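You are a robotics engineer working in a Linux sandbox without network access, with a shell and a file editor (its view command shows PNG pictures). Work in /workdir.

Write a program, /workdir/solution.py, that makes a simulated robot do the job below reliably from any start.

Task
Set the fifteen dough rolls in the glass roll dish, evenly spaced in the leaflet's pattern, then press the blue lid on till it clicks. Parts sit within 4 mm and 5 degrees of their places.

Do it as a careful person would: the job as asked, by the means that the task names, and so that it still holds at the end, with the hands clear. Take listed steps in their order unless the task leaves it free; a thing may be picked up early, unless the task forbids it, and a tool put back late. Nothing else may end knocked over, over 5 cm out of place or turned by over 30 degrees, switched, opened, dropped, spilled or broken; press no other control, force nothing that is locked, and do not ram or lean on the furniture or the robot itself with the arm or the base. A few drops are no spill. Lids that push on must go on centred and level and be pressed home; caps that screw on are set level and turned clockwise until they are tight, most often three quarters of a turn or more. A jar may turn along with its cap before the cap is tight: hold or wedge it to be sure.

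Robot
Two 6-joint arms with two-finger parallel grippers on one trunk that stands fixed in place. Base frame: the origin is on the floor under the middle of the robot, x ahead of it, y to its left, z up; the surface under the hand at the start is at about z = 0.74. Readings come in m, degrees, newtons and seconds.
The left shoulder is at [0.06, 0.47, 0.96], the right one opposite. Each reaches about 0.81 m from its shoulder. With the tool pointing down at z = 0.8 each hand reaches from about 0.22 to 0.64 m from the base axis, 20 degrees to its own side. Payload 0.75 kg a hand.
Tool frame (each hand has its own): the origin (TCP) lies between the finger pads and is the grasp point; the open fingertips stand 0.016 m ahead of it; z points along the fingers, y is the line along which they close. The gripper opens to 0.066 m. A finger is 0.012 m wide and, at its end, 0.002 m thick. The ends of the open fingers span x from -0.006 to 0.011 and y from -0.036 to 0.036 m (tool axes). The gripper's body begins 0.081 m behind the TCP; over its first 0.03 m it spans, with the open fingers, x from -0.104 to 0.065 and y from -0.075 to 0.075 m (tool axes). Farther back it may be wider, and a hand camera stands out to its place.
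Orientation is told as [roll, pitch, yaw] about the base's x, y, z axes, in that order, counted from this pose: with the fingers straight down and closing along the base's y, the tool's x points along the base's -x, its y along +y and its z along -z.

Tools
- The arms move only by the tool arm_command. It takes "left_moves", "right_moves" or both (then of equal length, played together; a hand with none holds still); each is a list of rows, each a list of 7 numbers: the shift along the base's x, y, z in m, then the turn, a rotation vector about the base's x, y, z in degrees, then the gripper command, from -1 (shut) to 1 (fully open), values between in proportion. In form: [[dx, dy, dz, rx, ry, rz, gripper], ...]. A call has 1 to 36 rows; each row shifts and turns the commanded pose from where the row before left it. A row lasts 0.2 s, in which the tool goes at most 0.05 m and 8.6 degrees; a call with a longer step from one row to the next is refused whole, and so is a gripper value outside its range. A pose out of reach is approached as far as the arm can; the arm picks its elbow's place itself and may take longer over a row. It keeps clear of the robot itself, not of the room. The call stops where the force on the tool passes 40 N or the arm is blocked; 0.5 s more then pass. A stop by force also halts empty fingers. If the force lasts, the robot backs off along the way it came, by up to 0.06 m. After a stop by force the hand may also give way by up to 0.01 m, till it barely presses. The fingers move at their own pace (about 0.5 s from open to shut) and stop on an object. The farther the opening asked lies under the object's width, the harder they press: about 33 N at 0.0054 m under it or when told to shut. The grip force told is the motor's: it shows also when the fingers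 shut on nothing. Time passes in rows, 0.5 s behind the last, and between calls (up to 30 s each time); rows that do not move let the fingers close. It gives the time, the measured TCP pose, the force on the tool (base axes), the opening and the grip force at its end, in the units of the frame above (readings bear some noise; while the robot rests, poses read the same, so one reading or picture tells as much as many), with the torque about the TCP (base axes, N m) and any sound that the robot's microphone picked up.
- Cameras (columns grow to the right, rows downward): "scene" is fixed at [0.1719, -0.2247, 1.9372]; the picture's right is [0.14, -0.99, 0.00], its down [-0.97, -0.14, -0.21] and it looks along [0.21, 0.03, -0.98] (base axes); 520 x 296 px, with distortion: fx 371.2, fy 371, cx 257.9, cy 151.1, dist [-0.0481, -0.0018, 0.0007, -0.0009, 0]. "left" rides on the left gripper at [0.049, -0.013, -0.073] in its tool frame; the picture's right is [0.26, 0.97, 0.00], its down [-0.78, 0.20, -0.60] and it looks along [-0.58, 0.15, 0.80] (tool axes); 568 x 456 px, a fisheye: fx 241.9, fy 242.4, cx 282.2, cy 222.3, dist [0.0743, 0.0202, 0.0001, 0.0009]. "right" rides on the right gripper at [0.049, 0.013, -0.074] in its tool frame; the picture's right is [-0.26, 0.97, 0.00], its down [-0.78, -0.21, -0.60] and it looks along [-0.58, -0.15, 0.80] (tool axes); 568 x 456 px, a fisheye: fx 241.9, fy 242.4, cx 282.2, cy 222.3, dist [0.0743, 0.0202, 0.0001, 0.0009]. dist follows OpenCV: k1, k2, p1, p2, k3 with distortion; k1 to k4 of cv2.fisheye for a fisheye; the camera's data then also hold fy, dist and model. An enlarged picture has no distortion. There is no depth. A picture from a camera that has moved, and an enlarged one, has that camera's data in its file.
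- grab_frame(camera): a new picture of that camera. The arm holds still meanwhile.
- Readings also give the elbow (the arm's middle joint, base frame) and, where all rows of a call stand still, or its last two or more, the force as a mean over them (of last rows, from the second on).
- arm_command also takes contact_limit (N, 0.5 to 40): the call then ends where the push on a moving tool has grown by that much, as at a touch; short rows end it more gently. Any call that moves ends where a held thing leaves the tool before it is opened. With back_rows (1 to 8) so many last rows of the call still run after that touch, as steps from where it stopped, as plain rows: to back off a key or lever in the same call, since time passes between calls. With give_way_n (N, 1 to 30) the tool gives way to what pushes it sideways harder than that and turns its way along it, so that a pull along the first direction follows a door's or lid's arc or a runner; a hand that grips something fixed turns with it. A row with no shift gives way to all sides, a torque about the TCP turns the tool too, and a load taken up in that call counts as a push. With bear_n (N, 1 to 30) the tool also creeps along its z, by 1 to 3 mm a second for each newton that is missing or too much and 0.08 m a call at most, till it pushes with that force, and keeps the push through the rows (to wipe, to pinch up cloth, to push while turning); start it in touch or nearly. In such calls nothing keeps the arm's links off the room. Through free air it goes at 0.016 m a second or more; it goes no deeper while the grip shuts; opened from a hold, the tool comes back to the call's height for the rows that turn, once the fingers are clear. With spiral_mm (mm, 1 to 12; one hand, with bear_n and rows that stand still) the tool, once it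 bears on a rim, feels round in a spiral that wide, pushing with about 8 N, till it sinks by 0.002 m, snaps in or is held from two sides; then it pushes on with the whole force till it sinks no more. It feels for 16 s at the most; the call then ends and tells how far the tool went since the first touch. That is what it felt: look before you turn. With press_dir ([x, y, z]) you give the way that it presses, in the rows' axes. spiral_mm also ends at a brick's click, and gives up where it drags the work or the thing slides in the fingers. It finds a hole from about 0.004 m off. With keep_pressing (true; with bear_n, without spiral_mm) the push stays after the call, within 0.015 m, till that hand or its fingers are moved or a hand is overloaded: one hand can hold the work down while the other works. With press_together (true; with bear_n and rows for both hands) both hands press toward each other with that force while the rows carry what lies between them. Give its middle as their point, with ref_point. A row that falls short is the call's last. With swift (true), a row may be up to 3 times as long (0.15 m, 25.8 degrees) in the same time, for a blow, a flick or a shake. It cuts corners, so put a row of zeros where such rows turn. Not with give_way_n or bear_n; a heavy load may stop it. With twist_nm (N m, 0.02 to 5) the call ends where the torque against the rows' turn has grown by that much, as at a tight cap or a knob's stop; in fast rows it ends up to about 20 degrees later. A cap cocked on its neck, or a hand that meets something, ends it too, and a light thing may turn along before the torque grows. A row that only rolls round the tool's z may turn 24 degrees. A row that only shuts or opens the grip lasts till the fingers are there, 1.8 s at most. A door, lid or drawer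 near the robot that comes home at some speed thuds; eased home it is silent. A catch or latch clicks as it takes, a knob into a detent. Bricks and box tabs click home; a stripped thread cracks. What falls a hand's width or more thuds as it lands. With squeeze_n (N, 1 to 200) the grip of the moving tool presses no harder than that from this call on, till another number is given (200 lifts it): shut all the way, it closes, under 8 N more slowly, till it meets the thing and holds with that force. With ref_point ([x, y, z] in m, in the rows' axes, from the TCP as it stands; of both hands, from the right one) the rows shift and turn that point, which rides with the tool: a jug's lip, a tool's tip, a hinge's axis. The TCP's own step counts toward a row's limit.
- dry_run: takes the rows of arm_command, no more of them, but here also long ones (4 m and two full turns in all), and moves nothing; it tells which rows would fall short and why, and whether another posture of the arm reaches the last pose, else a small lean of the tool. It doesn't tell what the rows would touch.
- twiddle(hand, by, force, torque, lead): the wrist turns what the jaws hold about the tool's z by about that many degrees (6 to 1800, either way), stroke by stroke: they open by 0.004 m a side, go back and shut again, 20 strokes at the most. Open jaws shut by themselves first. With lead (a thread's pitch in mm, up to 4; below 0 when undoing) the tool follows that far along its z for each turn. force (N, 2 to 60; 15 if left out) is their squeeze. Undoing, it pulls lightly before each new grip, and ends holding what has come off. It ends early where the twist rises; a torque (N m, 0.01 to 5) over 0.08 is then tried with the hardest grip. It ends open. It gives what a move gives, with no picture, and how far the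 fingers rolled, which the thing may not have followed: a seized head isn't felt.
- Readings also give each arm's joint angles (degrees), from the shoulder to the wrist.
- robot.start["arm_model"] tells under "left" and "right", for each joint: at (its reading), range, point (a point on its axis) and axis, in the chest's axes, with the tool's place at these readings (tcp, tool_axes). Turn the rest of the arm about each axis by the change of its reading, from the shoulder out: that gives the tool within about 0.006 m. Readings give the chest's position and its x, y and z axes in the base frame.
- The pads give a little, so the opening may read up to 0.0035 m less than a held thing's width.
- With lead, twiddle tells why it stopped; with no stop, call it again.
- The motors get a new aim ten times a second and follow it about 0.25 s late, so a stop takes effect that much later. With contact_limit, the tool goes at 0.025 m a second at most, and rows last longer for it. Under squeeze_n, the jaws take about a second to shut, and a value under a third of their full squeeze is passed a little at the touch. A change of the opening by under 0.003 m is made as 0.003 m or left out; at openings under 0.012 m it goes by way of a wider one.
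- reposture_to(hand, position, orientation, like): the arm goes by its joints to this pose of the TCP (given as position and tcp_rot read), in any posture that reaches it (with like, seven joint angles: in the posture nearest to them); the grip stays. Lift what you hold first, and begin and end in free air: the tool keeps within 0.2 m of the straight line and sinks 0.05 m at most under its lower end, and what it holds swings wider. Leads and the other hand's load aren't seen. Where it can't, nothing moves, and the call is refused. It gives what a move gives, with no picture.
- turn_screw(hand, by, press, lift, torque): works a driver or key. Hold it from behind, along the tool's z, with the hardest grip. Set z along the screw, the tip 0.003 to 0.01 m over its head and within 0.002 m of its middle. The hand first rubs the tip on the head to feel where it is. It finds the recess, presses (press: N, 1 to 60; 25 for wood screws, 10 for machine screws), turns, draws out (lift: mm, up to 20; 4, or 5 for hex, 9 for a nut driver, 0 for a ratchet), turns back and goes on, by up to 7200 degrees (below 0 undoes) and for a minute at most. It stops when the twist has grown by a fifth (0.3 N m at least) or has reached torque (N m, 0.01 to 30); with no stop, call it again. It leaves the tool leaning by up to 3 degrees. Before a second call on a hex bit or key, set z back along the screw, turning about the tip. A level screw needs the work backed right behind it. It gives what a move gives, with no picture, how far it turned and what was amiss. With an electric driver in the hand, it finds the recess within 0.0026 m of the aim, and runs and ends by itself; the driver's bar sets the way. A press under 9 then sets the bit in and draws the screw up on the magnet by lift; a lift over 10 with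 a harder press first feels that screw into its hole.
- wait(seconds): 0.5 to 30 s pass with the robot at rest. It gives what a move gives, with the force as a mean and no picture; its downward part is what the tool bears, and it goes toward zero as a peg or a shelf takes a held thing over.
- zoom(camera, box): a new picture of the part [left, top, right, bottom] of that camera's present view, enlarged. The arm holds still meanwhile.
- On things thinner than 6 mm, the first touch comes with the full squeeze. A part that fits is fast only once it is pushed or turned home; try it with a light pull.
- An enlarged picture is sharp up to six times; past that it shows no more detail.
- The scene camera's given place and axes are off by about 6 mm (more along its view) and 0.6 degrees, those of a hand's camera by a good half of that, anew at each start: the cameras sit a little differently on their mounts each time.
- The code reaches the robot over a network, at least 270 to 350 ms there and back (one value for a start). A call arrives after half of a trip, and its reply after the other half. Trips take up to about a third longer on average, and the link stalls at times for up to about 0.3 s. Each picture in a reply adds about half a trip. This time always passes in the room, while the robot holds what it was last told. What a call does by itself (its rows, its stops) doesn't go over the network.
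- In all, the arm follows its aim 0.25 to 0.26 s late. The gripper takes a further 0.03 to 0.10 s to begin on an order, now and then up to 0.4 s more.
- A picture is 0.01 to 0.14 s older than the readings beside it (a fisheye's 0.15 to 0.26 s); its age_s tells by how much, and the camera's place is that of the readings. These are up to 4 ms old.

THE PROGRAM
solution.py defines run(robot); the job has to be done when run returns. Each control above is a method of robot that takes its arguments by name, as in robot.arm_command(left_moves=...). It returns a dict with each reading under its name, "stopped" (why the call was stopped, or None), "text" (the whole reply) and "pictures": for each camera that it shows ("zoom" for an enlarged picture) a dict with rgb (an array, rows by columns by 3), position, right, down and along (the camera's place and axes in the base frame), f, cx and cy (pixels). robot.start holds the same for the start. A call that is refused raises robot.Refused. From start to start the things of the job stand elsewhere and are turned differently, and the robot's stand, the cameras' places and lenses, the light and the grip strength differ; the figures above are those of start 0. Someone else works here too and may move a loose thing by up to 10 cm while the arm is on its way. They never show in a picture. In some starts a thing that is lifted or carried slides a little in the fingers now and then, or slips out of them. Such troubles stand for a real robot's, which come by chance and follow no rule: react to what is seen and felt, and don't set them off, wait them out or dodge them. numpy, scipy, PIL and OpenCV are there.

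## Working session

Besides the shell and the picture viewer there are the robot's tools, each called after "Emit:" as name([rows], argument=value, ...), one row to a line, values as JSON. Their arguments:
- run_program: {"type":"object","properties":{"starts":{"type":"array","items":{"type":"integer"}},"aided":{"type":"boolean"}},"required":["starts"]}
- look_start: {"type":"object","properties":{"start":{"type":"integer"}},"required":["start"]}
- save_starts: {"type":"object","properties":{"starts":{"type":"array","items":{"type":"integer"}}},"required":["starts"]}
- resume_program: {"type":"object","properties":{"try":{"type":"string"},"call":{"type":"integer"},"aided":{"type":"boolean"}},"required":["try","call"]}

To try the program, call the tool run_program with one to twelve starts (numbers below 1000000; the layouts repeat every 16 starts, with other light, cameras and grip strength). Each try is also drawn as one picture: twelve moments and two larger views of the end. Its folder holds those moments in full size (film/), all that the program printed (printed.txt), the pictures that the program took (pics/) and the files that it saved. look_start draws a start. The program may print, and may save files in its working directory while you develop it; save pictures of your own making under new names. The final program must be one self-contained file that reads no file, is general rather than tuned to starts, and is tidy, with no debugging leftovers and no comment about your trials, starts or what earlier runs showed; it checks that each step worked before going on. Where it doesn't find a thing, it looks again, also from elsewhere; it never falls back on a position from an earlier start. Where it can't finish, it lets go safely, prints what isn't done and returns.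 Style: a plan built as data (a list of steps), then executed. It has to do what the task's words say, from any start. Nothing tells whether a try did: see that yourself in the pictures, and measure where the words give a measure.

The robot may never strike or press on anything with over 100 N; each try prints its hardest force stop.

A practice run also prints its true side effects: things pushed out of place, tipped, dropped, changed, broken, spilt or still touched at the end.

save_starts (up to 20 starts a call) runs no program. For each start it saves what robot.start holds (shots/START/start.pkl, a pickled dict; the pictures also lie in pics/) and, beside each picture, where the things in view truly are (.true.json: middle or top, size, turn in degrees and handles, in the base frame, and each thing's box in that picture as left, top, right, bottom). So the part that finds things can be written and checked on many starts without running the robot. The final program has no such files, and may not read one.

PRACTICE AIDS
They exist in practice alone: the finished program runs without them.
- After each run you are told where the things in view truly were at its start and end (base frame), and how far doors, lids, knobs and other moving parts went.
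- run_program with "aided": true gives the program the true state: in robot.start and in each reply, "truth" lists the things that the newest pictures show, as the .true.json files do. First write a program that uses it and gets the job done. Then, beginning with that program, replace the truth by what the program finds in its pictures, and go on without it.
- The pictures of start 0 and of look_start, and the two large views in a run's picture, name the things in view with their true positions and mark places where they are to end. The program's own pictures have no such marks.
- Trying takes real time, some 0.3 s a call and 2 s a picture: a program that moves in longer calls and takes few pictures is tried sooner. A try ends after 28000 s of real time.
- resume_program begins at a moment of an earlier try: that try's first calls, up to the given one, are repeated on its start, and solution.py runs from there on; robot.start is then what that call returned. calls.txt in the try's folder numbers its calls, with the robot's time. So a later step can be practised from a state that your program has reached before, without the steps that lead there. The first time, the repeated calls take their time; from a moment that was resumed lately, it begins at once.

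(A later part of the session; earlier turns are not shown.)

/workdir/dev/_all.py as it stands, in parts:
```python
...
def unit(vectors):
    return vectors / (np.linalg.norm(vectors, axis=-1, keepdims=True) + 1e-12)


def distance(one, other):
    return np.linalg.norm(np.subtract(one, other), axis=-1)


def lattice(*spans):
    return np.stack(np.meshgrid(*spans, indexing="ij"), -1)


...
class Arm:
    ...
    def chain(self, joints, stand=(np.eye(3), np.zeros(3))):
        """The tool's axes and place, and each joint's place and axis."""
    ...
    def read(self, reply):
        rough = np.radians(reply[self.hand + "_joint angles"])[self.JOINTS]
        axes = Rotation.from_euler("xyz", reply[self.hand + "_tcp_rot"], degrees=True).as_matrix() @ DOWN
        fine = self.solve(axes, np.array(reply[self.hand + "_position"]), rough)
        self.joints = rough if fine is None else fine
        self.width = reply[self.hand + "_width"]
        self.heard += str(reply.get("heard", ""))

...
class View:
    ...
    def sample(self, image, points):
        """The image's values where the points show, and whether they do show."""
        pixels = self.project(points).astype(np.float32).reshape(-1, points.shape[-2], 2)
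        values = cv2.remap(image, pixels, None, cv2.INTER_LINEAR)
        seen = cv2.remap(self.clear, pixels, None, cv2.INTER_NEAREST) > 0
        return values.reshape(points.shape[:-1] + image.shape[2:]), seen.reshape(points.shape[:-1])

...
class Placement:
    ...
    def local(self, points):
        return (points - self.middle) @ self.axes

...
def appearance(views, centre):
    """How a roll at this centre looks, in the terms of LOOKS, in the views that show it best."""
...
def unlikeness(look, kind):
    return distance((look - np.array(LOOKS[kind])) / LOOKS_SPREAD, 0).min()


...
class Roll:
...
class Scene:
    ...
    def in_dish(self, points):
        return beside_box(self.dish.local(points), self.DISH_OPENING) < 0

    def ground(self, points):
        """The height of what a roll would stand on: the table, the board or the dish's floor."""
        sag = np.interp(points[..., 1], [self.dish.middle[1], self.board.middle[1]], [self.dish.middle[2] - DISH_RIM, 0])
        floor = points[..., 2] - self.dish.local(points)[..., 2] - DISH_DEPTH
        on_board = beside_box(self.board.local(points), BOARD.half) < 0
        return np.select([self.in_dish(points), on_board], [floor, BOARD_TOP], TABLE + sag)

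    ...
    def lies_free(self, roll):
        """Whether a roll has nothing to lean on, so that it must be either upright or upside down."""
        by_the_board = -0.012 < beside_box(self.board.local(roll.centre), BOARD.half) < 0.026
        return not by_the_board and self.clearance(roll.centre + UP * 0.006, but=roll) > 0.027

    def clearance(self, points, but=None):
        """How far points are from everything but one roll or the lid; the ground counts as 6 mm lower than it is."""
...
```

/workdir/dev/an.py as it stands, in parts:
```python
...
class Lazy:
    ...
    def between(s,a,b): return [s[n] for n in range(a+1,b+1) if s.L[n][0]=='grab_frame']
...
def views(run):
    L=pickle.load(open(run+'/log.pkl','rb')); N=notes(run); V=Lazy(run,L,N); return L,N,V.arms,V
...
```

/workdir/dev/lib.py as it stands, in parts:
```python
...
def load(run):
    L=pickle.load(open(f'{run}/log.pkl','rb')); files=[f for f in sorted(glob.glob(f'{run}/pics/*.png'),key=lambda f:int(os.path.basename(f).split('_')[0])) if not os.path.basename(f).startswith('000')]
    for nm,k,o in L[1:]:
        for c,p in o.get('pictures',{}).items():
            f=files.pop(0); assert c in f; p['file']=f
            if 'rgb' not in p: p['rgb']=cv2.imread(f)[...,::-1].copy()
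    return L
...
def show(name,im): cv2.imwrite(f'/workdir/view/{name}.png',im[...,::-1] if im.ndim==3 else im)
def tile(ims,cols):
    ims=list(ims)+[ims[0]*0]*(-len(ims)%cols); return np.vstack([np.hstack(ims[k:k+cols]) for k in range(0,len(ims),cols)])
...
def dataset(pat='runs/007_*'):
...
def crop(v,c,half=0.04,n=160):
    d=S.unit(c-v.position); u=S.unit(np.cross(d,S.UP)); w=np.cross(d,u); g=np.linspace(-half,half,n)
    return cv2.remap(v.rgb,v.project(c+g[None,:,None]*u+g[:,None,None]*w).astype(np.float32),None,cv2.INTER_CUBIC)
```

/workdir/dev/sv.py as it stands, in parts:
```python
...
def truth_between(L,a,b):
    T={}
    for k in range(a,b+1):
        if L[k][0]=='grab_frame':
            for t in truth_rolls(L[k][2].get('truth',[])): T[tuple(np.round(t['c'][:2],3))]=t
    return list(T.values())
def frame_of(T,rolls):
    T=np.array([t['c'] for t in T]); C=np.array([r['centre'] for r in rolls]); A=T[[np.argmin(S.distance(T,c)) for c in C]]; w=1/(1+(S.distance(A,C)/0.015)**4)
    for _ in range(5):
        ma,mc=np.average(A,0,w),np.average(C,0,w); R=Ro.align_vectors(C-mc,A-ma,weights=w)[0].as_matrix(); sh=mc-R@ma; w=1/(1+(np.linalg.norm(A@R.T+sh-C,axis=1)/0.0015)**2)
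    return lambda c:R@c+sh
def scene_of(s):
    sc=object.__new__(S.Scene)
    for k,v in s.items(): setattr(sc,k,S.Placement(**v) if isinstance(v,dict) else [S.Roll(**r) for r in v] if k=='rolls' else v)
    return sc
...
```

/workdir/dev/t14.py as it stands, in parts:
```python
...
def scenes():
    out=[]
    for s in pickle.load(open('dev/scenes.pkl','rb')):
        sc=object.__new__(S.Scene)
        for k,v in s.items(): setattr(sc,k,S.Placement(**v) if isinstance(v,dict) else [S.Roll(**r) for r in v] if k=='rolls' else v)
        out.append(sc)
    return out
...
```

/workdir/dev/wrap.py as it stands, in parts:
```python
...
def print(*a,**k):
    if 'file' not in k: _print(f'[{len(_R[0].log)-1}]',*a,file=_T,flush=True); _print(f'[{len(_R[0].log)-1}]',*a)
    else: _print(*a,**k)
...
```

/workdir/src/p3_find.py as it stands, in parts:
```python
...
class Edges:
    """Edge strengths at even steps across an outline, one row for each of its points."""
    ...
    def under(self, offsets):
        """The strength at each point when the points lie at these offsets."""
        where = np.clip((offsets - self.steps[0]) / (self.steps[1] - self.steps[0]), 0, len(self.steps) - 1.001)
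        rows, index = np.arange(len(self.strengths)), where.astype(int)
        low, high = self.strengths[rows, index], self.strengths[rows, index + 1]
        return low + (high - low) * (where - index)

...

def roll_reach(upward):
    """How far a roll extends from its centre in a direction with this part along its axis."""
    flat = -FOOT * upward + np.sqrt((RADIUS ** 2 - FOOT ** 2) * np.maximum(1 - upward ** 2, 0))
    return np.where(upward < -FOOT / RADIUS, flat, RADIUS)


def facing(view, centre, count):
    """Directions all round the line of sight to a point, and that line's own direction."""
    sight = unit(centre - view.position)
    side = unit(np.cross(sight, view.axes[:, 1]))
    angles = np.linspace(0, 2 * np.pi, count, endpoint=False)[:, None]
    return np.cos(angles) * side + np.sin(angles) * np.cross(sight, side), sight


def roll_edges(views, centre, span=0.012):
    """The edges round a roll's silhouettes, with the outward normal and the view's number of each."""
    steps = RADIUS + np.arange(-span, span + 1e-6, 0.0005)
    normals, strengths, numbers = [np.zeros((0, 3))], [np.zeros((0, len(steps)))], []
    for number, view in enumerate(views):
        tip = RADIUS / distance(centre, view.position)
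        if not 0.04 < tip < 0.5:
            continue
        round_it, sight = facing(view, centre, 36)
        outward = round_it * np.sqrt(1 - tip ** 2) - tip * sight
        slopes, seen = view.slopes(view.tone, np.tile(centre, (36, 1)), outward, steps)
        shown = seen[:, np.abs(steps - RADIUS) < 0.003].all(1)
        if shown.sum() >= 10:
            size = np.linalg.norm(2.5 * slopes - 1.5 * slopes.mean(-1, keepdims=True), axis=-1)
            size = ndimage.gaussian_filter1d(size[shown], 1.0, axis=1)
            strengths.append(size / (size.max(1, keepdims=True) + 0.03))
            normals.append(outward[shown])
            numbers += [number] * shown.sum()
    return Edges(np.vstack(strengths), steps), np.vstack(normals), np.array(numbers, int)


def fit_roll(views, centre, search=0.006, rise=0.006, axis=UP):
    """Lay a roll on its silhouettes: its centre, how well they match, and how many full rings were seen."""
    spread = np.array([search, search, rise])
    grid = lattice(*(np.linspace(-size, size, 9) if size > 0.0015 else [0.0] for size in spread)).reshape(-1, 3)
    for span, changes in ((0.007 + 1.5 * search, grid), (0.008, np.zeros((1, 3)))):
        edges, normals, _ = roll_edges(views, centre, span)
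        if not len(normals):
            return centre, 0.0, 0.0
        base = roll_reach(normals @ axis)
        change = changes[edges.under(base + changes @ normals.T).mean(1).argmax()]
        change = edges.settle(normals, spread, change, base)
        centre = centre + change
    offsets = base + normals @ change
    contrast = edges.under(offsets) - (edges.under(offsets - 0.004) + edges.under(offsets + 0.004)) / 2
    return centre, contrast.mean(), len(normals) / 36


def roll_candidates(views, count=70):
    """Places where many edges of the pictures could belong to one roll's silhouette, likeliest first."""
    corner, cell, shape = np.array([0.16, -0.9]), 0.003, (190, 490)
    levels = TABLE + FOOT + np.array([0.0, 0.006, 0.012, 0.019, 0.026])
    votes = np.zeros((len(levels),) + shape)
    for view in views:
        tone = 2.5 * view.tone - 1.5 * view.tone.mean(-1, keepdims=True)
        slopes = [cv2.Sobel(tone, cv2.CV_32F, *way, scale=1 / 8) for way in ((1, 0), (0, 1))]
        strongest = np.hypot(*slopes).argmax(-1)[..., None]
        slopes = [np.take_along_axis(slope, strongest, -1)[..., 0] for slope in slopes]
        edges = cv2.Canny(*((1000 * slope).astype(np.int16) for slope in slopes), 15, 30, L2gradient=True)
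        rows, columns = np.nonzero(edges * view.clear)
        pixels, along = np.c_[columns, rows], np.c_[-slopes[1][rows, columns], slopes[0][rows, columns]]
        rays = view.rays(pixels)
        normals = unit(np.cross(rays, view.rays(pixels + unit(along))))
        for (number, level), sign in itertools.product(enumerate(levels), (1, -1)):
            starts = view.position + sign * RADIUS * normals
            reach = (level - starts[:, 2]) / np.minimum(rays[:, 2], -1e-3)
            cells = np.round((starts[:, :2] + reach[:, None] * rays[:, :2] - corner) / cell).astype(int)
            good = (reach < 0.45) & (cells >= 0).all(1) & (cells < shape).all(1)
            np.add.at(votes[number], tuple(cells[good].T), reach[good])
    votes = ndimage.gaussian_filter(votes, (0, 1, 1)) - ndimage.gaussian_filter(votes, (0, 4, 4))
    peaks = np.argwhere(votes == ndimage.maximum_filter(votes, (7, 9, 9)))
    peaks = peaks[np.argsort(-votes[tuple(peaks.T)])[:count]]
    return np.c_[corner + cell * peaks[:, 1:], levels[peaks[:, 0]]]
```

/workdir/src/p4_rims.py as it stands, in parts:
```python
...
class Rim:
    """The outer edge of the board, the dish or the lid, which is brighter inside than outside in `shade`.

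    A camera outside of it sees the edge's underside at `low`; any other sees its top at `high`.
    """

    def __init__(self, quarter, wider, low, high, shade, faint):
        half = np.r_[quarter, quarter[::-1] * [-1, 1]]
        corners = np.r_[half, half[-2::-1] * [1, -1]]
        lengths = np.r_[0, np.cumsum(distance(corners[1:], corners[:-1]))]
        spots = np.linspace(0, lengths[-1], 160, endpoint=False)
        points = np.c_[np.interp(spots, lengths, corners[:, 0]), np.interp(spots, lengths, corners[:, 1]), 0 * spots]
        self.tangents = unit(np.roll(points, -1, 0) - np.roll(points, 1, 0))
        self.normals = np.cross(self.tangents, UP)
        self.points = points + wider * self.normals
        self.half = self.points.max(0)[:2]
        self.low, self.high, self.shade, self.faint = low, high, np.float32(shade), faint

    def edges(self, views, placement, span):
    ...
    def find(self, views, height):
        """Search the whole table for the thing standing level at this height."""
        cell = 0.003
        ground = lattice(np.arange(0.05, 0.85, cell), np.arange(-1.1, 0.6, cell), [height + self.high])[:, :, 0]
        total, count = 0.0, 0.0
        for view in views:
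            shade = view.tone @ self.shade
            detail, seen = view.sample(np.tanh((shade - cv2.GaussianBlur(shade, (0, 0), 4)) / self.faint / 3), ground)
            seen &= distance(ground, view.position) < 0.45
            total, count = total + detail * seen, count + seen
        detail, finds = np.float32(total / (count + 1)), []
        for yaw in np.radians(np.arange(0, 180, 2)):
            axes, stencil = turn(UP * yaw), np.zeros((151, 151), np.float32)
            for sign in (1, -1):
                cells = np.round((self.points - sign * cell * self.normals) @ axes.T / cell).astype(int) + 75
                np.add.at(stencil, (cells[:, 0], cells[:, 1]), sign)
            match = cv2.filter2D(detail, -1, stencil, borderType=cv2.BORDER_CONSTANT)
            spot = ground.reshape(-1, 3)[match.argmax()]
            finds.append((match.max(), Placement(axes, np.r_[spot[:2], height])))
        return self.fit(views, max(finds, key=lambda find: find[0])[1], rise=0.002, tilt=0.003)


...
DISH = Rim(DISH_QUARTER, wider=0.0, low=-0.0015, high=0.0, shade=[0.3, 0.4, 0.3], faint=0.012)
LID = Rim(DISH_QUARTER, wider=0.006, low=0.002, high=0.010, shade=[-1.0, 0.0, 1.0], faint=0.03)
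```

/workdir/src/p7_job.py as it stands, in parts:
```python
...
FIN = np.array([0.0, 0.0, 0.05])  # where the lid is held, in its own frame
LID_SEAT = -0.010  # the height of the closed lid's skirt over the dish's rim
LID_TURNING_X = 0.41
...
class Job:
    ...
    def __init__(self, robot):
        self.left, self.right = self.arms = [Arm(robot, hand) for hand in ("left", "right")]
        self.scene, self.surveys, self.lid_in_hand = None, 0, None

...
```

```bash
cd /workdir; python3 - <<'E'
s=open('src/p4_rims.py').read()
s=s.replace('''    A camera outside of it sees the edge's underside at `low`; any other sees its top at `high`.
''','''    A camera outside of it sees the edge's underside at `low`; any other sees its top at `high`,
    or higher by `arch` at the two ends.
''').replace("def __init__(self, quarter, wider, low, high, shade, faint):","def __init__(self, quarter, wider, low, high, shade, faint, arch=0.0):")
s=s.replace("        self.low, self.high, self.shade, self.faint = low, high, np.float32(shade), faint\n","        self.low, self.high = low, high + arch * np.abs(self.normals[:, 0])\n        self.shade, self.faint = np.float32(shade), faint\n")
s=s.replace("[height + self.high])","[height + self.high.min()])").replace("shade=[-1.0, 0.0, 1.0], faint=0.03)","shade=[-1.0, 0.0, 1.0], faint=0.03, arch=0.0037)")
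open('src/p4_rims.py','w').write(s)
s=open('src/p3_find.py').read()
a=s.index("def roll_reach(upward):"); b=s.index("def facing(")
s=s[:a]+'''def roll_outline(normals, sights, axes):
    """How far from its centre the silhouette of a roll with each of these axes lies along each normal."""
    upward, tipped = axes @ normals.T, np.abs(axes @ sights.T)
    cut = np.arctan2(tipped, upward) - np.arccos(-FOOT / np.maximum(RADIUS * np.hypot(upward, tipped), FOOT))
    return RADIUS * np.cos(np.where(upward < -FOOT / RADIUS, cut, 0.0))


'''+s[b:]
s=s.replace("""with the outward normal and the view's number of each.""","""with the outward normal and the line of sight of each.""")
s=s.replace("""    normals, strengths, numbers = [np.zeros((0, 3))], [np.zeros((0, len(steps)))], []
    for number, view in enumerate(views):
""","""    strengths, normals, sights = [np.zeros((0, len(steps)))], [np.zeros((0, 3))], [np.zeros((0, 3))]
    for view in views:
""")
s=s.replace("""            numbers += [number] * shown.sum()
    return Edges(np.vstack(strengths), steps), np.vstack(normals), np.array(numbers, int)
""","""            sights.append(unit(centre + RADIUS * outward[shown] - view.position))
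    return Edges(np.vstack(strengths), steps), np.vstack(normals), np.vstack(sights)
""")
s=s.replace("edges, normals, _ = roll_edges(views, centre, span)","edges, normals, sights = roll_edges(views, centre, span)").replace("base = roll_reach(normals @ axis)","base = roll_outline(normals, sights, axis)")
s=s.replace('''def roll_candidates(''','''def fit_axis(views, centre):
    """The direction from a roll's flat foot to its crown, by where the silhouettes fall short of a ball's."""
    axes = unit(lattice(*[np.linspace(-1, 1, 7) + 0.01] * 3).reshape(-1, 3))
    changes = lattice(*[np.linspace(-0.004, 0.004, 5)] * 2, [-0.002, 0.0, 0.002]).reshape(-1, 3)
    edges, normals, sights = roll_edges(views, centre, 0.014)
    outlines = roll_outline(normals, sights, axes)
    scores = np.max([edges.under(outlines + normals @ change).mean(1) for change in changes], axis=0)
    return unit(np.exp((scores - scores.max()) / 0.004) @ axes)


def roll_candidates(''')
open('src/p3_find.py','w').write(s)
s=open('src/p7_job.py').read()
s=s.replace("LID_SEAT = -0.010","LID_SEAT = -0.011")
open('src/p7_job.py','w').write(s)
E
cat > dev/mk.py <<'E'
# collect survey data sets: (run, n0, n1)
import sys; sys.path.insert(0,'dev')
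from sv import *
def surveys(pat,pick=None):
    for run in sorted(glob.glob(pat)):
        L,N,arms,V=views(run)
        for k,n in enumerate([n for n in N if n['name']=='survey' and 'trouble' not in n]):
            if pick and not pick(run,k,n): continue
            T=truth_between(L,n['n0'],n['n1']); f=frame_of(T,n['scene']['rolls'])
            for t in T: t['p']=f(t['c'])
            yield types.SimpleNamespace(run=run,n=n['n0'],V=V.between(n['n0'],n['n1']),T=T,scene=scene_of(n['scene']))
def old():
    from t14 import scenes
    for run,sc in zip(sorted(glob.glob('runs/007_*')),scenes()):
        d=dataset(run)[0]; d.n=0; d.scene=sc; yield d
E
cat > dev/ax.py <<'E'
import sys,time,itertools; sys.path.insert(0,'dev')
from mk import *
for d in itertools.chain(old(),surveys('runs/010_*',lambda run,k,n:(k<24 or n['n0']==2153) if '14' in run[-2:] else k<3)):
    for t in d.T:
        if t['tilt']>5:
            t0=time.time(); c=S.fit_roll(d.V,S.fit_roll(d.V,t['p'])[0])[0]; u=S.fit_axis(d.V,c); c2,m,r=S.fit_roll(d.V,c,axis=u); u2=S.fit_axis(d.V,c2)
            print(d.run[5:],d.n,t['kind'],t['tilt'],'est %.0f %.0f dir %.0f %.0f'%(*np.degrees(np.arccos([u[2],u2[2]])),*np.degrees([np.arctan2(u[1],u[0]),np.arctan2(u2[1],u2[0])])),'offset dir %.0f'%np.degrees(np.arctan2(*(t['p']-c2)[1::-1])),'h %.1f'%(1000*(c2[2]-d.scene.ground(c2))),'m %.2f r %.1f %.1fs'%(m,r,time.time()-t0))
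E
timeout 570 python3 dev/ax.py
```

```text
007_start33 0 rye 28 est 25 27 dir 1 2 offset dir 8 h 21.0 m 0.48 r 10.5 0.3s
007_start37 0 poppy 23 est 28 30 dir 2 1 offset dir -1 h 19.9 m 0.44 r 8.1 0.3s
007_start37 0 rye 163 est 163 162 dir -96 -88 offset dir -70 h 22.2 m 0.59 r 6.0 0.2s
007_start41 0 white 26 est 33 34 dir 1 1 offset dir 13 h 21.8 m 0.63 r 7.0 0.2s
007_start41 0 rye 117 est 4 4 dir -5 -8 offset dir 16 h 22.0 m 0.51 r 9.2 0.3s
010_start14 0 poppy 180 est 31 27 dir -22 -7 offset dir -2 h 21.9 m 0.58 r 6.2 0.2s
010_start14 92 poppy 161 est 27 21 dir -80 -78 offset dir 76 h 21.6 m 0.41 r 13.0 0.4s
010_start14 165 poppy 100 est 97 95 dir 140 141 offset dir 140 h 21.1 m 0.38 r 12.3 0.4s
010_start14 235 poppy 116 est 114 114 dir 152 152 offset dir 139 h 22.2 m 0.48 r 11.6 0.3s
010_start14 306 poppy 121 est 121 121 dir 143 143 offset dir 133 h 22.0 m 0.47 r 13.2 0.4s
010_start14 374 poppy 121 est 122 121 dir 144 142 offset dir 138 h 21.7 m 0.52 r 11.1 0.3s
010_start14 446 poppy 121 est 121 121 dir 143 142 offset dir 132 h 21.4 m 0.52 r 11.6 0.3s
010_start14 518 poppy 121 est 119 126 dir -96 151 offset dir 151 h 21.9 m 0.41 r 10.8 0.3s
010_start14 602 poppy 63 est 108 68 dir -109 -25 offset dir -49 h 18.9 m 0.21 r 14.1 0.4s
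010_start14 671 poppy 63 est 53 58 dir -46 -54 offset dir -35 h 19.3 m 0.28 r 11.7 0.3s
010_start14 752 poppy 121 est 119 119 dir 125 124 offset dir 123 h 21.6 m 0.49 r 11.2 0.3s
010_start14 823 poppy 121 est 119 119 dir 124 123 offset dir 120 h 22.0 m 0.48 r 12.7 0.4s
010_start14 910 poppy 63 est 61 61 dir -53 -53 offset dir -42 h 20.8 m 0.35 r 12.8 0.4s
010_start14 980 poppy 100 est 72 71 dir 91 90 offset dir -64 h 21.5 m 0.34 r 13.3 0.4s
010_start14 1048 poppy 100 est 135 109 dir 179 -121 offset dir -116 h 21.6 m 0.33 r 12.1 0.4s
010_start14 1132 poppy 82 est 89 89 dir -156 -157 offset dir -167 h 22.0 m 0.38 r 11.7 0.4s
010_start14 1225 poppy 121 est 129 129 dir -33 -33 offset dir -30 h 21.2 m 0.41 r 11.8 0.4s
010_start14 1310 poppy 120 est 122 122 dir -18 -18 offset dir -2 h 21.4 m 0.39 r 10.4 0.3s
010_start14 1384 poppy 120 est 101 90 dir 163 145 offset dir 171 h 24.3 m 0.37 r 12.4 0.4s
010_start14 1467 poppy 82 est 74 74 dir -31 -32 offset dir -21 h 20.4 m 0.48 r 11.4 0.4s
010_start14 1557 poppy 90 est 89 89 dir 115 117 offset dir 118 h 21.2 m 0.41 r 11.4 0.4s
010_start14 1627 poppy 120 est 120 120 dir 145 144 offset dir 138 h 21.1 m 0.47 r 12.3 0.4s
010_start14 1698 poppy 120 est 121 121 dir 143 142 offset dir 133 h 22.0 m 0.49 r 12.2 0.4s
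010_start14 1780 poppy 63 est 65 65 dir -63 -63 offset dir -53 h 20.2 m 0.31 r 11.8 0.4s
010_start14 2153 white 121 est 118 122 dir 74 74 offset dir 87 h 21.6 m 0.63 r 12.3 0.4s
010_start5 0 poppy 23 est 34 34 dir 1 1 offset dir -3 h 19.8 m 0.39 r 7.8 0.2s
010_start5 0 rye 163 est 164 162 dir -97 -88 offset dir -66 h 22.2 m 0.55 r 6.0 0.2s
010_start5 71 rye 163 est 158 159 dir -53 -57 offset dir -102 h 21.2 m 0.49 r 6.6 0.2s
010_start5 154 rye 29 est 45 45 dir 76 73 offset dir -161 h 21.7 m 0.36 r 11.9 0.4s
```

```bash
cd /workdir; cat > dev/ax.py <<'E'
import sys,time,itertools; sys.path.insert(0,'dev')
from mk import *
def sc(views,centre):
    axes = S.unit(S.lattice(*[np.linspace(-1, 1, 7) + 0.01] * 3).reshape(-1, 3))
    changes = S.lattice(*[np.linspace(-0.004, 0.004, 5)] * 2, [-0.002, 0.0, 0.002]).reshape(-1, 3)
    edges, normals, sights = S.roll_edges(views, centre, 0.014)
    outlines = S.roll_outline(normals, sights, axes)
    return axes,np.max([edges.under(outlines + normals @ change).mean(1) for change in changes], axis=0)
for d in itertools.chain(old(),surveys('runs/010_*',lambda run,k,n:n['n0'] in (0,92,518,602,671,980,1048,1384) if '14' in run[-2:] else k<3)):
    for t in d.T:
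        if t['tilt']>5:
            c=S.fit_roll(d.V,S.fit_roll(d.V,t['p'])[0])[0]; c[2]=d.scene.ground(c)+0.0215; A,s=sc(d.V,c); tl=np.degrees(np.arccos(A[:,2])); r=S.Roll('x',c); me=min(d.scene.rolls,key=lambda r:S.distance(r.centre,c))
            print(d.run[5:],d.n,t['kind'],t['tilt'],'free',d.scene.lies_free(me),'best by tilt band',[round(1000*(s[(tl>=a)&(tl<a+20)].max()-s.max())) for a in range(0,180,20)])
E
timeout 570 python3 dev/ax.py
```

```text
007_start33 0 rye 28 free False best by tilt band [-2, 0, -23, -23, -30, -25, -23, -23, -23]
007_start37 0 poppy 23 free False best by tilt band [-36, 0, -47, -38, -42, -39, -43, -38, -48]
007_start37 0 rye 163 free True best by tilt band [-21, -21, -21, -21, -24, -21, -21, -12, 0]
007_start41 0 white 26 free False best by tilt band [-48, 0, -55, -58, -49, -60, -58, -58, -60]
007_start41 0 rye 117 free False best by tilt band [0, -8, -18, -18, -21, -20, -18, -18, -19]
010_start14 0 poppy 180 free True best by tilt band [-3, 0, -37, -37, -35, -38, -34, -25, -13]
010_start14 92 poppy 161 free False best by tilt band [-15, -7, 0, -7, -24, -39, -25, -10, -7]
010_start14 518 poppy 121 free True best by tilt band [-38, -34, -24, 0, -20, 0, -8, -31, -36]
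010_start14 602 poppy 63 free False best by tilt band [-29, -28, -1, -7, -30, 0, -6, -10, -19]
010_start14 671 poppy 63 free True best by tilt band [-34, -24, 0, -5, -35, -19, -17, -16, -17]
010_start14 980 poppy 100 free False best by tilt band [-16, -6, -5, -15, -3, 0, -17, -20, -28]
010_start14 1048 poppy 100 free True best by tilt band [-14, -13, -15, -14, -8, 0, -24, -25, -22]
010_start14 1384 poppy 120 free True best by tilt band [-32, -19, -12, -14, 0, -10, -19, -34, -40]
010_start5 0 poppy 23 free False best by tilt band [-50, 0, -37, -50, -58, -53, -55, -60, -60]
010_start5 0 rye 163 free True best by tilt band [-23, -23, -23, -23, -25, -23, -23, -12, 0]
010_start5 71 rye 163 free True best by tilt band [-25, -23, -23, -25, -25, -21, -18, -9, 0]
010_start5 154 rye 29 free False best by tilt band [0, 0, 0, -3, -11, -1, -11, -9, -5]
```

```bash
cd /workdir; cat > dev/cand.py <<'E'
import sys,time,itertools; sys.path.insert(0,'dev')
from mk import *
rows=[]
for d in itertools.chain(old(),surveys('runs/010_*',lambda run,k,n:n['n0'] in (0,2153) or '14' not in run[-2:])):
    C=S.roll_candidates(d.V,45); fits=[S.fit_roll(d.V,S.fit_roll(d.V,c)[0]) for c in C]; found=[]; sc=d.scene; sc.rolls=[]; got=set()
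    for k in sorted(range(len(fits)),key=lambda k:-fits[k][1]*min(fits[k][2],3)):
        c,m,r=fits[k]
        if any(S.distance(c,o)<0.035 for o in found) or r<=1 or m<0.1: continue
        found.append(c); t=min(d.T,key=lambda t:S.distance(t['p'],c)); true=S.distance(t['p'],c)<0.008; look=S.appearance(d.V,c); u=[S.unlikeness(look,x) for x in S.LOOKS]
        if true: got.add(id(t))
        rows.append(dict(run=d.run,n=d.n,c=c,true=true,kind=t['kind'] if true else list(S.LOOKS)[np.argmin(u)],tilt=t['tilt']*true,rank=k,m=m,r=r,clear=float(sc.clearance(c)),look=look,u=min(u),where='dish' if sc.in_dish(c) else 'board' if sc.ground(c)==S.BOARD_TOP else 'table',h=c[2]-sc.ground(c)-S.FOOT))
    for t in d.T:
        if id(t) not in got: print('no candidate',d.run,d.n,t['kind'],t['c'],S.fit_roll(d.V,t['p'])[1:],'nearest %.3f'%S.distance(C,t['p']).min())
pickle.dump(rows,open('dev/cand.pkl','wb'))
E
cat > dev/cand2.py <<'E'
import pickle,numpy as np
np.set_printoptions(precision=2,suppress=True,linewidth=200)
R=pickle.load(open('dev/cand.pkl','rb'))
for k in ('white','rye','poppy'):
  for w in ('table','board','dish'):
    T=[r for r in R if r['true'] and r['kind']==k and r['where']==w]; F=[r for r in R if not r['true'] and r['kind']==k and r['where']==w]
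    q=lambda X,f,p:np.percentile([x[f] for x in X],p) if X else ''
    print(k,w,len(T),'true m',q(T,'m',[0,5,50]),'u',q(T,'u',[50,95,100]),'rank',q(T,'rank',[100]),'clear %.3f'%min(t['clear'] for t in T),'| false',len(F),'m',q(F,'m',[50,95,100]),'u',q(F,'u',[0,5,50]))
print('worst true'); 
for r in sorted([r for r in R if r['true']],key=lambda r:10*r['m']-r['u'])[:8]: print('  ',r['run'][5:],r['n'],r['kind'],r['where'],r['tilt'],r['c'],'m %.2f u %.1f'%(r['m'],r['u']),r['look'])
print('best false')
for r in sorted([r for r in R if not r['true']],key=lambda r:-10*r['m']+r['u'])[:12]: print('  ',r['run'][5:],r['n'],r['kind'],r['where'],r['c'],'m %.2f u %.1f clear %.3f h %.3f'%(r['m'],r['u'],r['clear'],r['h']),r['look'])
E
timeout 570 python3 dev/cand.py; python3 dev/cand2.py
```

```text
white table 55 true m [0.56 0.57 0.65] u [0.75 1.75 2.27] rank [14.] clear 0.020 | false 3 m [0.1  0.11 0.12] u [2.4  2.66 4.98]
white board 68 true m [0.38 0.41 0.5 ] u [0.7  2.59 4.46] rank [11.] clear 0.019 | false 72 m [0.12 0.15 0.16] u [1.61 1.76 2.52]
white dish 57 true m [0.53 0.56 0.61] u [0.91 2.99 4.41] rank [11.] clear 0.020 | false 0 m  u 
rye table 69 true m [0.26 0.29 0.54] u [0.44 2.52 2.58] rank [14.] clear -0.006 | false 0 m  u 
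rye board 50 true m [0.2  0.27 0.36] u [0.4  0.94 1.09] rank [15.] clear 0.018 | false 66 m [0.12 0.15 0.2 ] u [0.61 0.99 1.89]
rye dish 31 true m [0.47 0.49 0.53] u [0.34 0.69 0.74] rank [14.] clear 0.019 | false 0 m  u 
poppy table 53 true m [0.28 0.29 0.37] u [0.85 1.87 2.57] rank [14.] clear 0.018 | false 23 m [0.11 0.15 0.2 ] u [3.05 3.54 8.86]
poppy board 32 true m [0.18 0.21 0.29] u [0.63 1.59 1.67] rank [14.] clear 0.018 | false 4 m [0.14 0.15 0.15] u [2.53 2.53 2.58]
poppy dish 35 true m [0.28 0.28 0.3 ] u [0.63 0.83 1.05] rank [13.] clear 0.019 | false 24 m [0.12 0.13 0.14] u [3.56 3.62 3.8 ]
worst true
   010_start5 798 rye table 0 [ 0.3  -0.04  0.76] m 0.26 u 2.4 [0.06 0.18 0.17 0.03]
   010_start5 1046 rye table 0 [ 0.3  -0.04  0.75] m 0.28 u 2.5 [0.05 0.18 0.16 0.02]
   010_start5 1101 rye table 0 [ 0.3  -0.04  0.76] m 0.28 u 2.5 [0.03 0.19 0.16 0.02]
   010_start5 916 rye table 0 [ 0.3  -0.04  0.75] m 0.29 u 2.5 [0.06 0.19 0.16 0.03]
   010_start5 1407 rye table 0 [ 0.3  -0.04  0.75] m 0.30 u 2.5 [0.08 0.19 0.16 0.03]
   010_start14 2153 poppy board 0 [0.29 0.12 0.76] m 0.21 u 1.6 [-0.12  0.04  0.07  0.1 ]
   010_start5 0 poppy table 23 [0.62 0.13 0.76] m 0.31 u 2.6 [0.32 0.09 0.17 0.07]
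   010_start14 0 poppy board 0 [0.33 0.11 0.77] m 0.22 u 1.7 [-0.1   0.04  0.07  0.08]
best false
   007_start40 0 rye board [0.22 0.08 0.74] m 0.14 u 0.6 clear -0.003 h -0.022 [0.12 0.26 0.27 0.03]
   010_start8 503 rye board [0.22 0.08 0.74] m 0.13 u 0.8 clear -0.004 h -0.022 [0.09 0.25 0.29 0.03]
   007_start38 0 rye board [0.22 0.13 0.74] m 0.15 u 1.0 clear -0.002 h -0.021 [0.16 0.24 0.26 0.04]
   010_start14 0 rye board [0.53 0.21 0.74] m 0.15 u 1.0 clear -0.001 h -0.021 [0.1  0.21 0.25 0.03]
   010_start8 0 rye board [0.22 0.08 0.75] m 0.12 u 0.9 clear -0.002 h -0.021 [0.12 0.25 0.28 0.04]
   007_start43 0 rye board [0.4  0.06 0.76] m 0.15 u 1.1 clear 0.014 h -0.006 [0.21 0.25 0.28 0.03]
   007_start33 0 rye board [0.42 0.06 0.75] m 0.13 u 1.0 clear -0.000 h -0.019 [0.2  0.26 0.28 0.02]
   010_start8 503 rye board [0.32 0.02 0.75] m 0.11 u 1.1 clear 0.007 h -0.012 [0.22 0.25 0.28 0.02]
   007_start32 0 rye board [0.21 0.17 0.75] m 0.13 u 1.4 clear -0.001 h -0.020 [-0.04  0.3   0.3   0.03]
   007_start44 0 rye board [0.47 0.11 0.76] m 0.11 u 1.2 clear 0.014 h -0.006 [0.19 0.22 0.25 0.03]
   010_start8 503 rye board [ 0.45 -0.1   0.74] m 0.13 u 1.5 clear -0.004 h -0.023 [0.25 0.27 0.3  0.02]
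   007_start43 0 rye board [0.32 0.15 0.76] m 0.10 u 1.2 clear 0.014 h -0.006 [0.21 0.24 0.28 0.03]
```

```bash
cd /workdir; python3 - <<'E'
import pickle,numpy as np
np.set_printoptions(precision=3,suppress=True,linewidth=200)
R=pickle.load(open('dev/cand.pkl','rb'))
print('true h min',sorted(round(r['h']*1000,1) for r in R if r['true'])[:8])
for r in sorted([r for r in R if not r['true'] and r['h']>-0.0045],key=lambda r:-r['m'])[:14]: print('  ',r['run'][5:],r['n'],r['kind'],r['where'],r['c'],'m %.2f r %.1f u %.1f clear %.3f h %.3f'%(r['m'],r['r'],r['u'],r['clear'],r['h']),r['look'])
E
cat > dev/z.py <<'E'
import sys; sys.path.insert(0,'dev')
from mk import *
d=next(surveys('runs/010_start5',lambda run,k,n:n['n0']==798)); t=[t for t in d.T if t['c'][1]>-0.05 and t['c'][1]<-0.04][0]; print(d.scene.dish.local(t['p']))
vs=[v for v in d.V if v.sample(v.tone,t['p'][None])[1].all()]; vs.sort(key=lambda v:S.distance(v.position,t['p']))
a=tile([crop(v,t['p'],0.07,300) for v in vs[:5]],5)
d=[x for x in old() if x.run.endswith('41')][0]; out=[a]
for c in ((0.537,0.004),None):
    t=min(d.T,key=lambda t:S.distance(t['p'][:2],c)) if c else [t for t in d.T if t['tilt']>100][0]; print(t['p'],d.scene.dish.local(t['p']),d.scene.board.local(t['p']),d.scene.leaflet.local(t['p']))
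    vs=[v for v in d.V if v.sample(v.tone,t['p'][None])[1].all()]; vs.sort(key=lambda v:S.distance(v.position,t['p'])); out.append(tile([crop(v,t['p'],0.14,300) for v in vs[:5]],5))
show('a',np.vstack(out))
E
timeout 300 python3 dev/z.py
```

```text
true h min [np.float64(-1.7), np.float64(-1.7), np.float64(-1.6), np.float64(-1.5), np.float64(-1.5), np.float64(-1.5), np.float64(-1.4), np.float64(-1.4)]
   007_start45 0 poppy table [ 0.591 -0.08   0.769] m 0.20 r 9.5 u 9.4 clear 0.005 h 0.015 [ 0.185 -0.304 -0.193  0.055]
   010_start5 0 rye board [0.587 0.133 0.765] m 0.20 r 7.4 u 2.8 clear 0.019 h -0.001 [0.275 0.16  0.21  0.042]
   010_start14 0 poppy table [ 0.632 -0.03   0.77 ] m 0.16 r 9.3 u 8.9 clear 0.007 h 0.016 [ 0.341 -0.27  -0.162  0.033]
   010_start5 1483 rye board [0.531 0.04  0.765] m 0.15 r 10.5 u 2.9 clear 0.019 h -0.001 [0.239 0.17  0.178 0.045]
   010_start5 743 poppy board [0.587 0.134 0.765] m 0.15 r 7.9 u 2.7 clear 0.019 h -0.001 [0.23  0.111 0.118 0.044]
   010_start5 1483 rye board [0.437 0.111 0.762] m 0.15 r 9.8 u 1.8 clear 0.016 h -0.004 [0.31  0.242 0.283 0.028]
   010_start14 2153 poppy dish [ 0.243 -0.026  0.785] m 0.14 r 9.6 u 4.1 clear 0.004 h 0.026 [-0.114 -0.018 -0.015  0.029]
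   010_start5 1101 white board [0.46  0.133 0.763] m 0.14 r 9.0 u 2.2 clear 0.017 h -0.003 [0.524 0.142 0.163 0.018]
   010_start5 798 white board [0.46  0.133 0.763] m 0.14 r 10.7 u 2.2 clear 0.017 h -0.003 [0.526 0.142 0.165 0.019]
   010_start5 991 poppy board [0.586 0.135 0.766] m 0.14 r 8.2 u 2.6 clear 0.020 h -0.000 [0.208 0.105 0.12  0.043]
   007_start40 0 poppy table [ 0.274 -0.647  0.763] m 0.14 r 4.0 u 9.0 clear -0.004 h 0.008 [ 0.349 -0.24  -0.171  0.003]
   010_start5 1483 poppy board [0.587 0.134 0.765] m 0.14 r 7.3 u 2.5 clear 0.019 h -0.001 [0.196 0.103 0.117 0.044]
   010_start14 2153 poppy table [ 0.628 -0.011  0.772] m 0.13 r 9.6 u 8.5 clear 0.014 h 0.018 [ 0.412 -0.244 -0.154  0.032]
   010_start5 1156 poppy table [ 0.193 -0.122  0.753] m 0.13 r 9.9 u 7.9 clear 0.013 h -0.001 [-0.924  0.01  -0.004  0.014]
[ 0.1711  0.1013 -0.0409]
[0.5371 0.0041 0.7543] [ 0.1501 -0.159  -0.0414] [ 0.149  -0.1914  0.0018] [-0.0233 -0.1992  0.0882]
[0.6092 0.0889 0.7621] [ 0.2343 -0.2318 -0.0338] [ 0.2221 -0.1074  0.0097] [-0.0971 -0.1513  0.0196]
```

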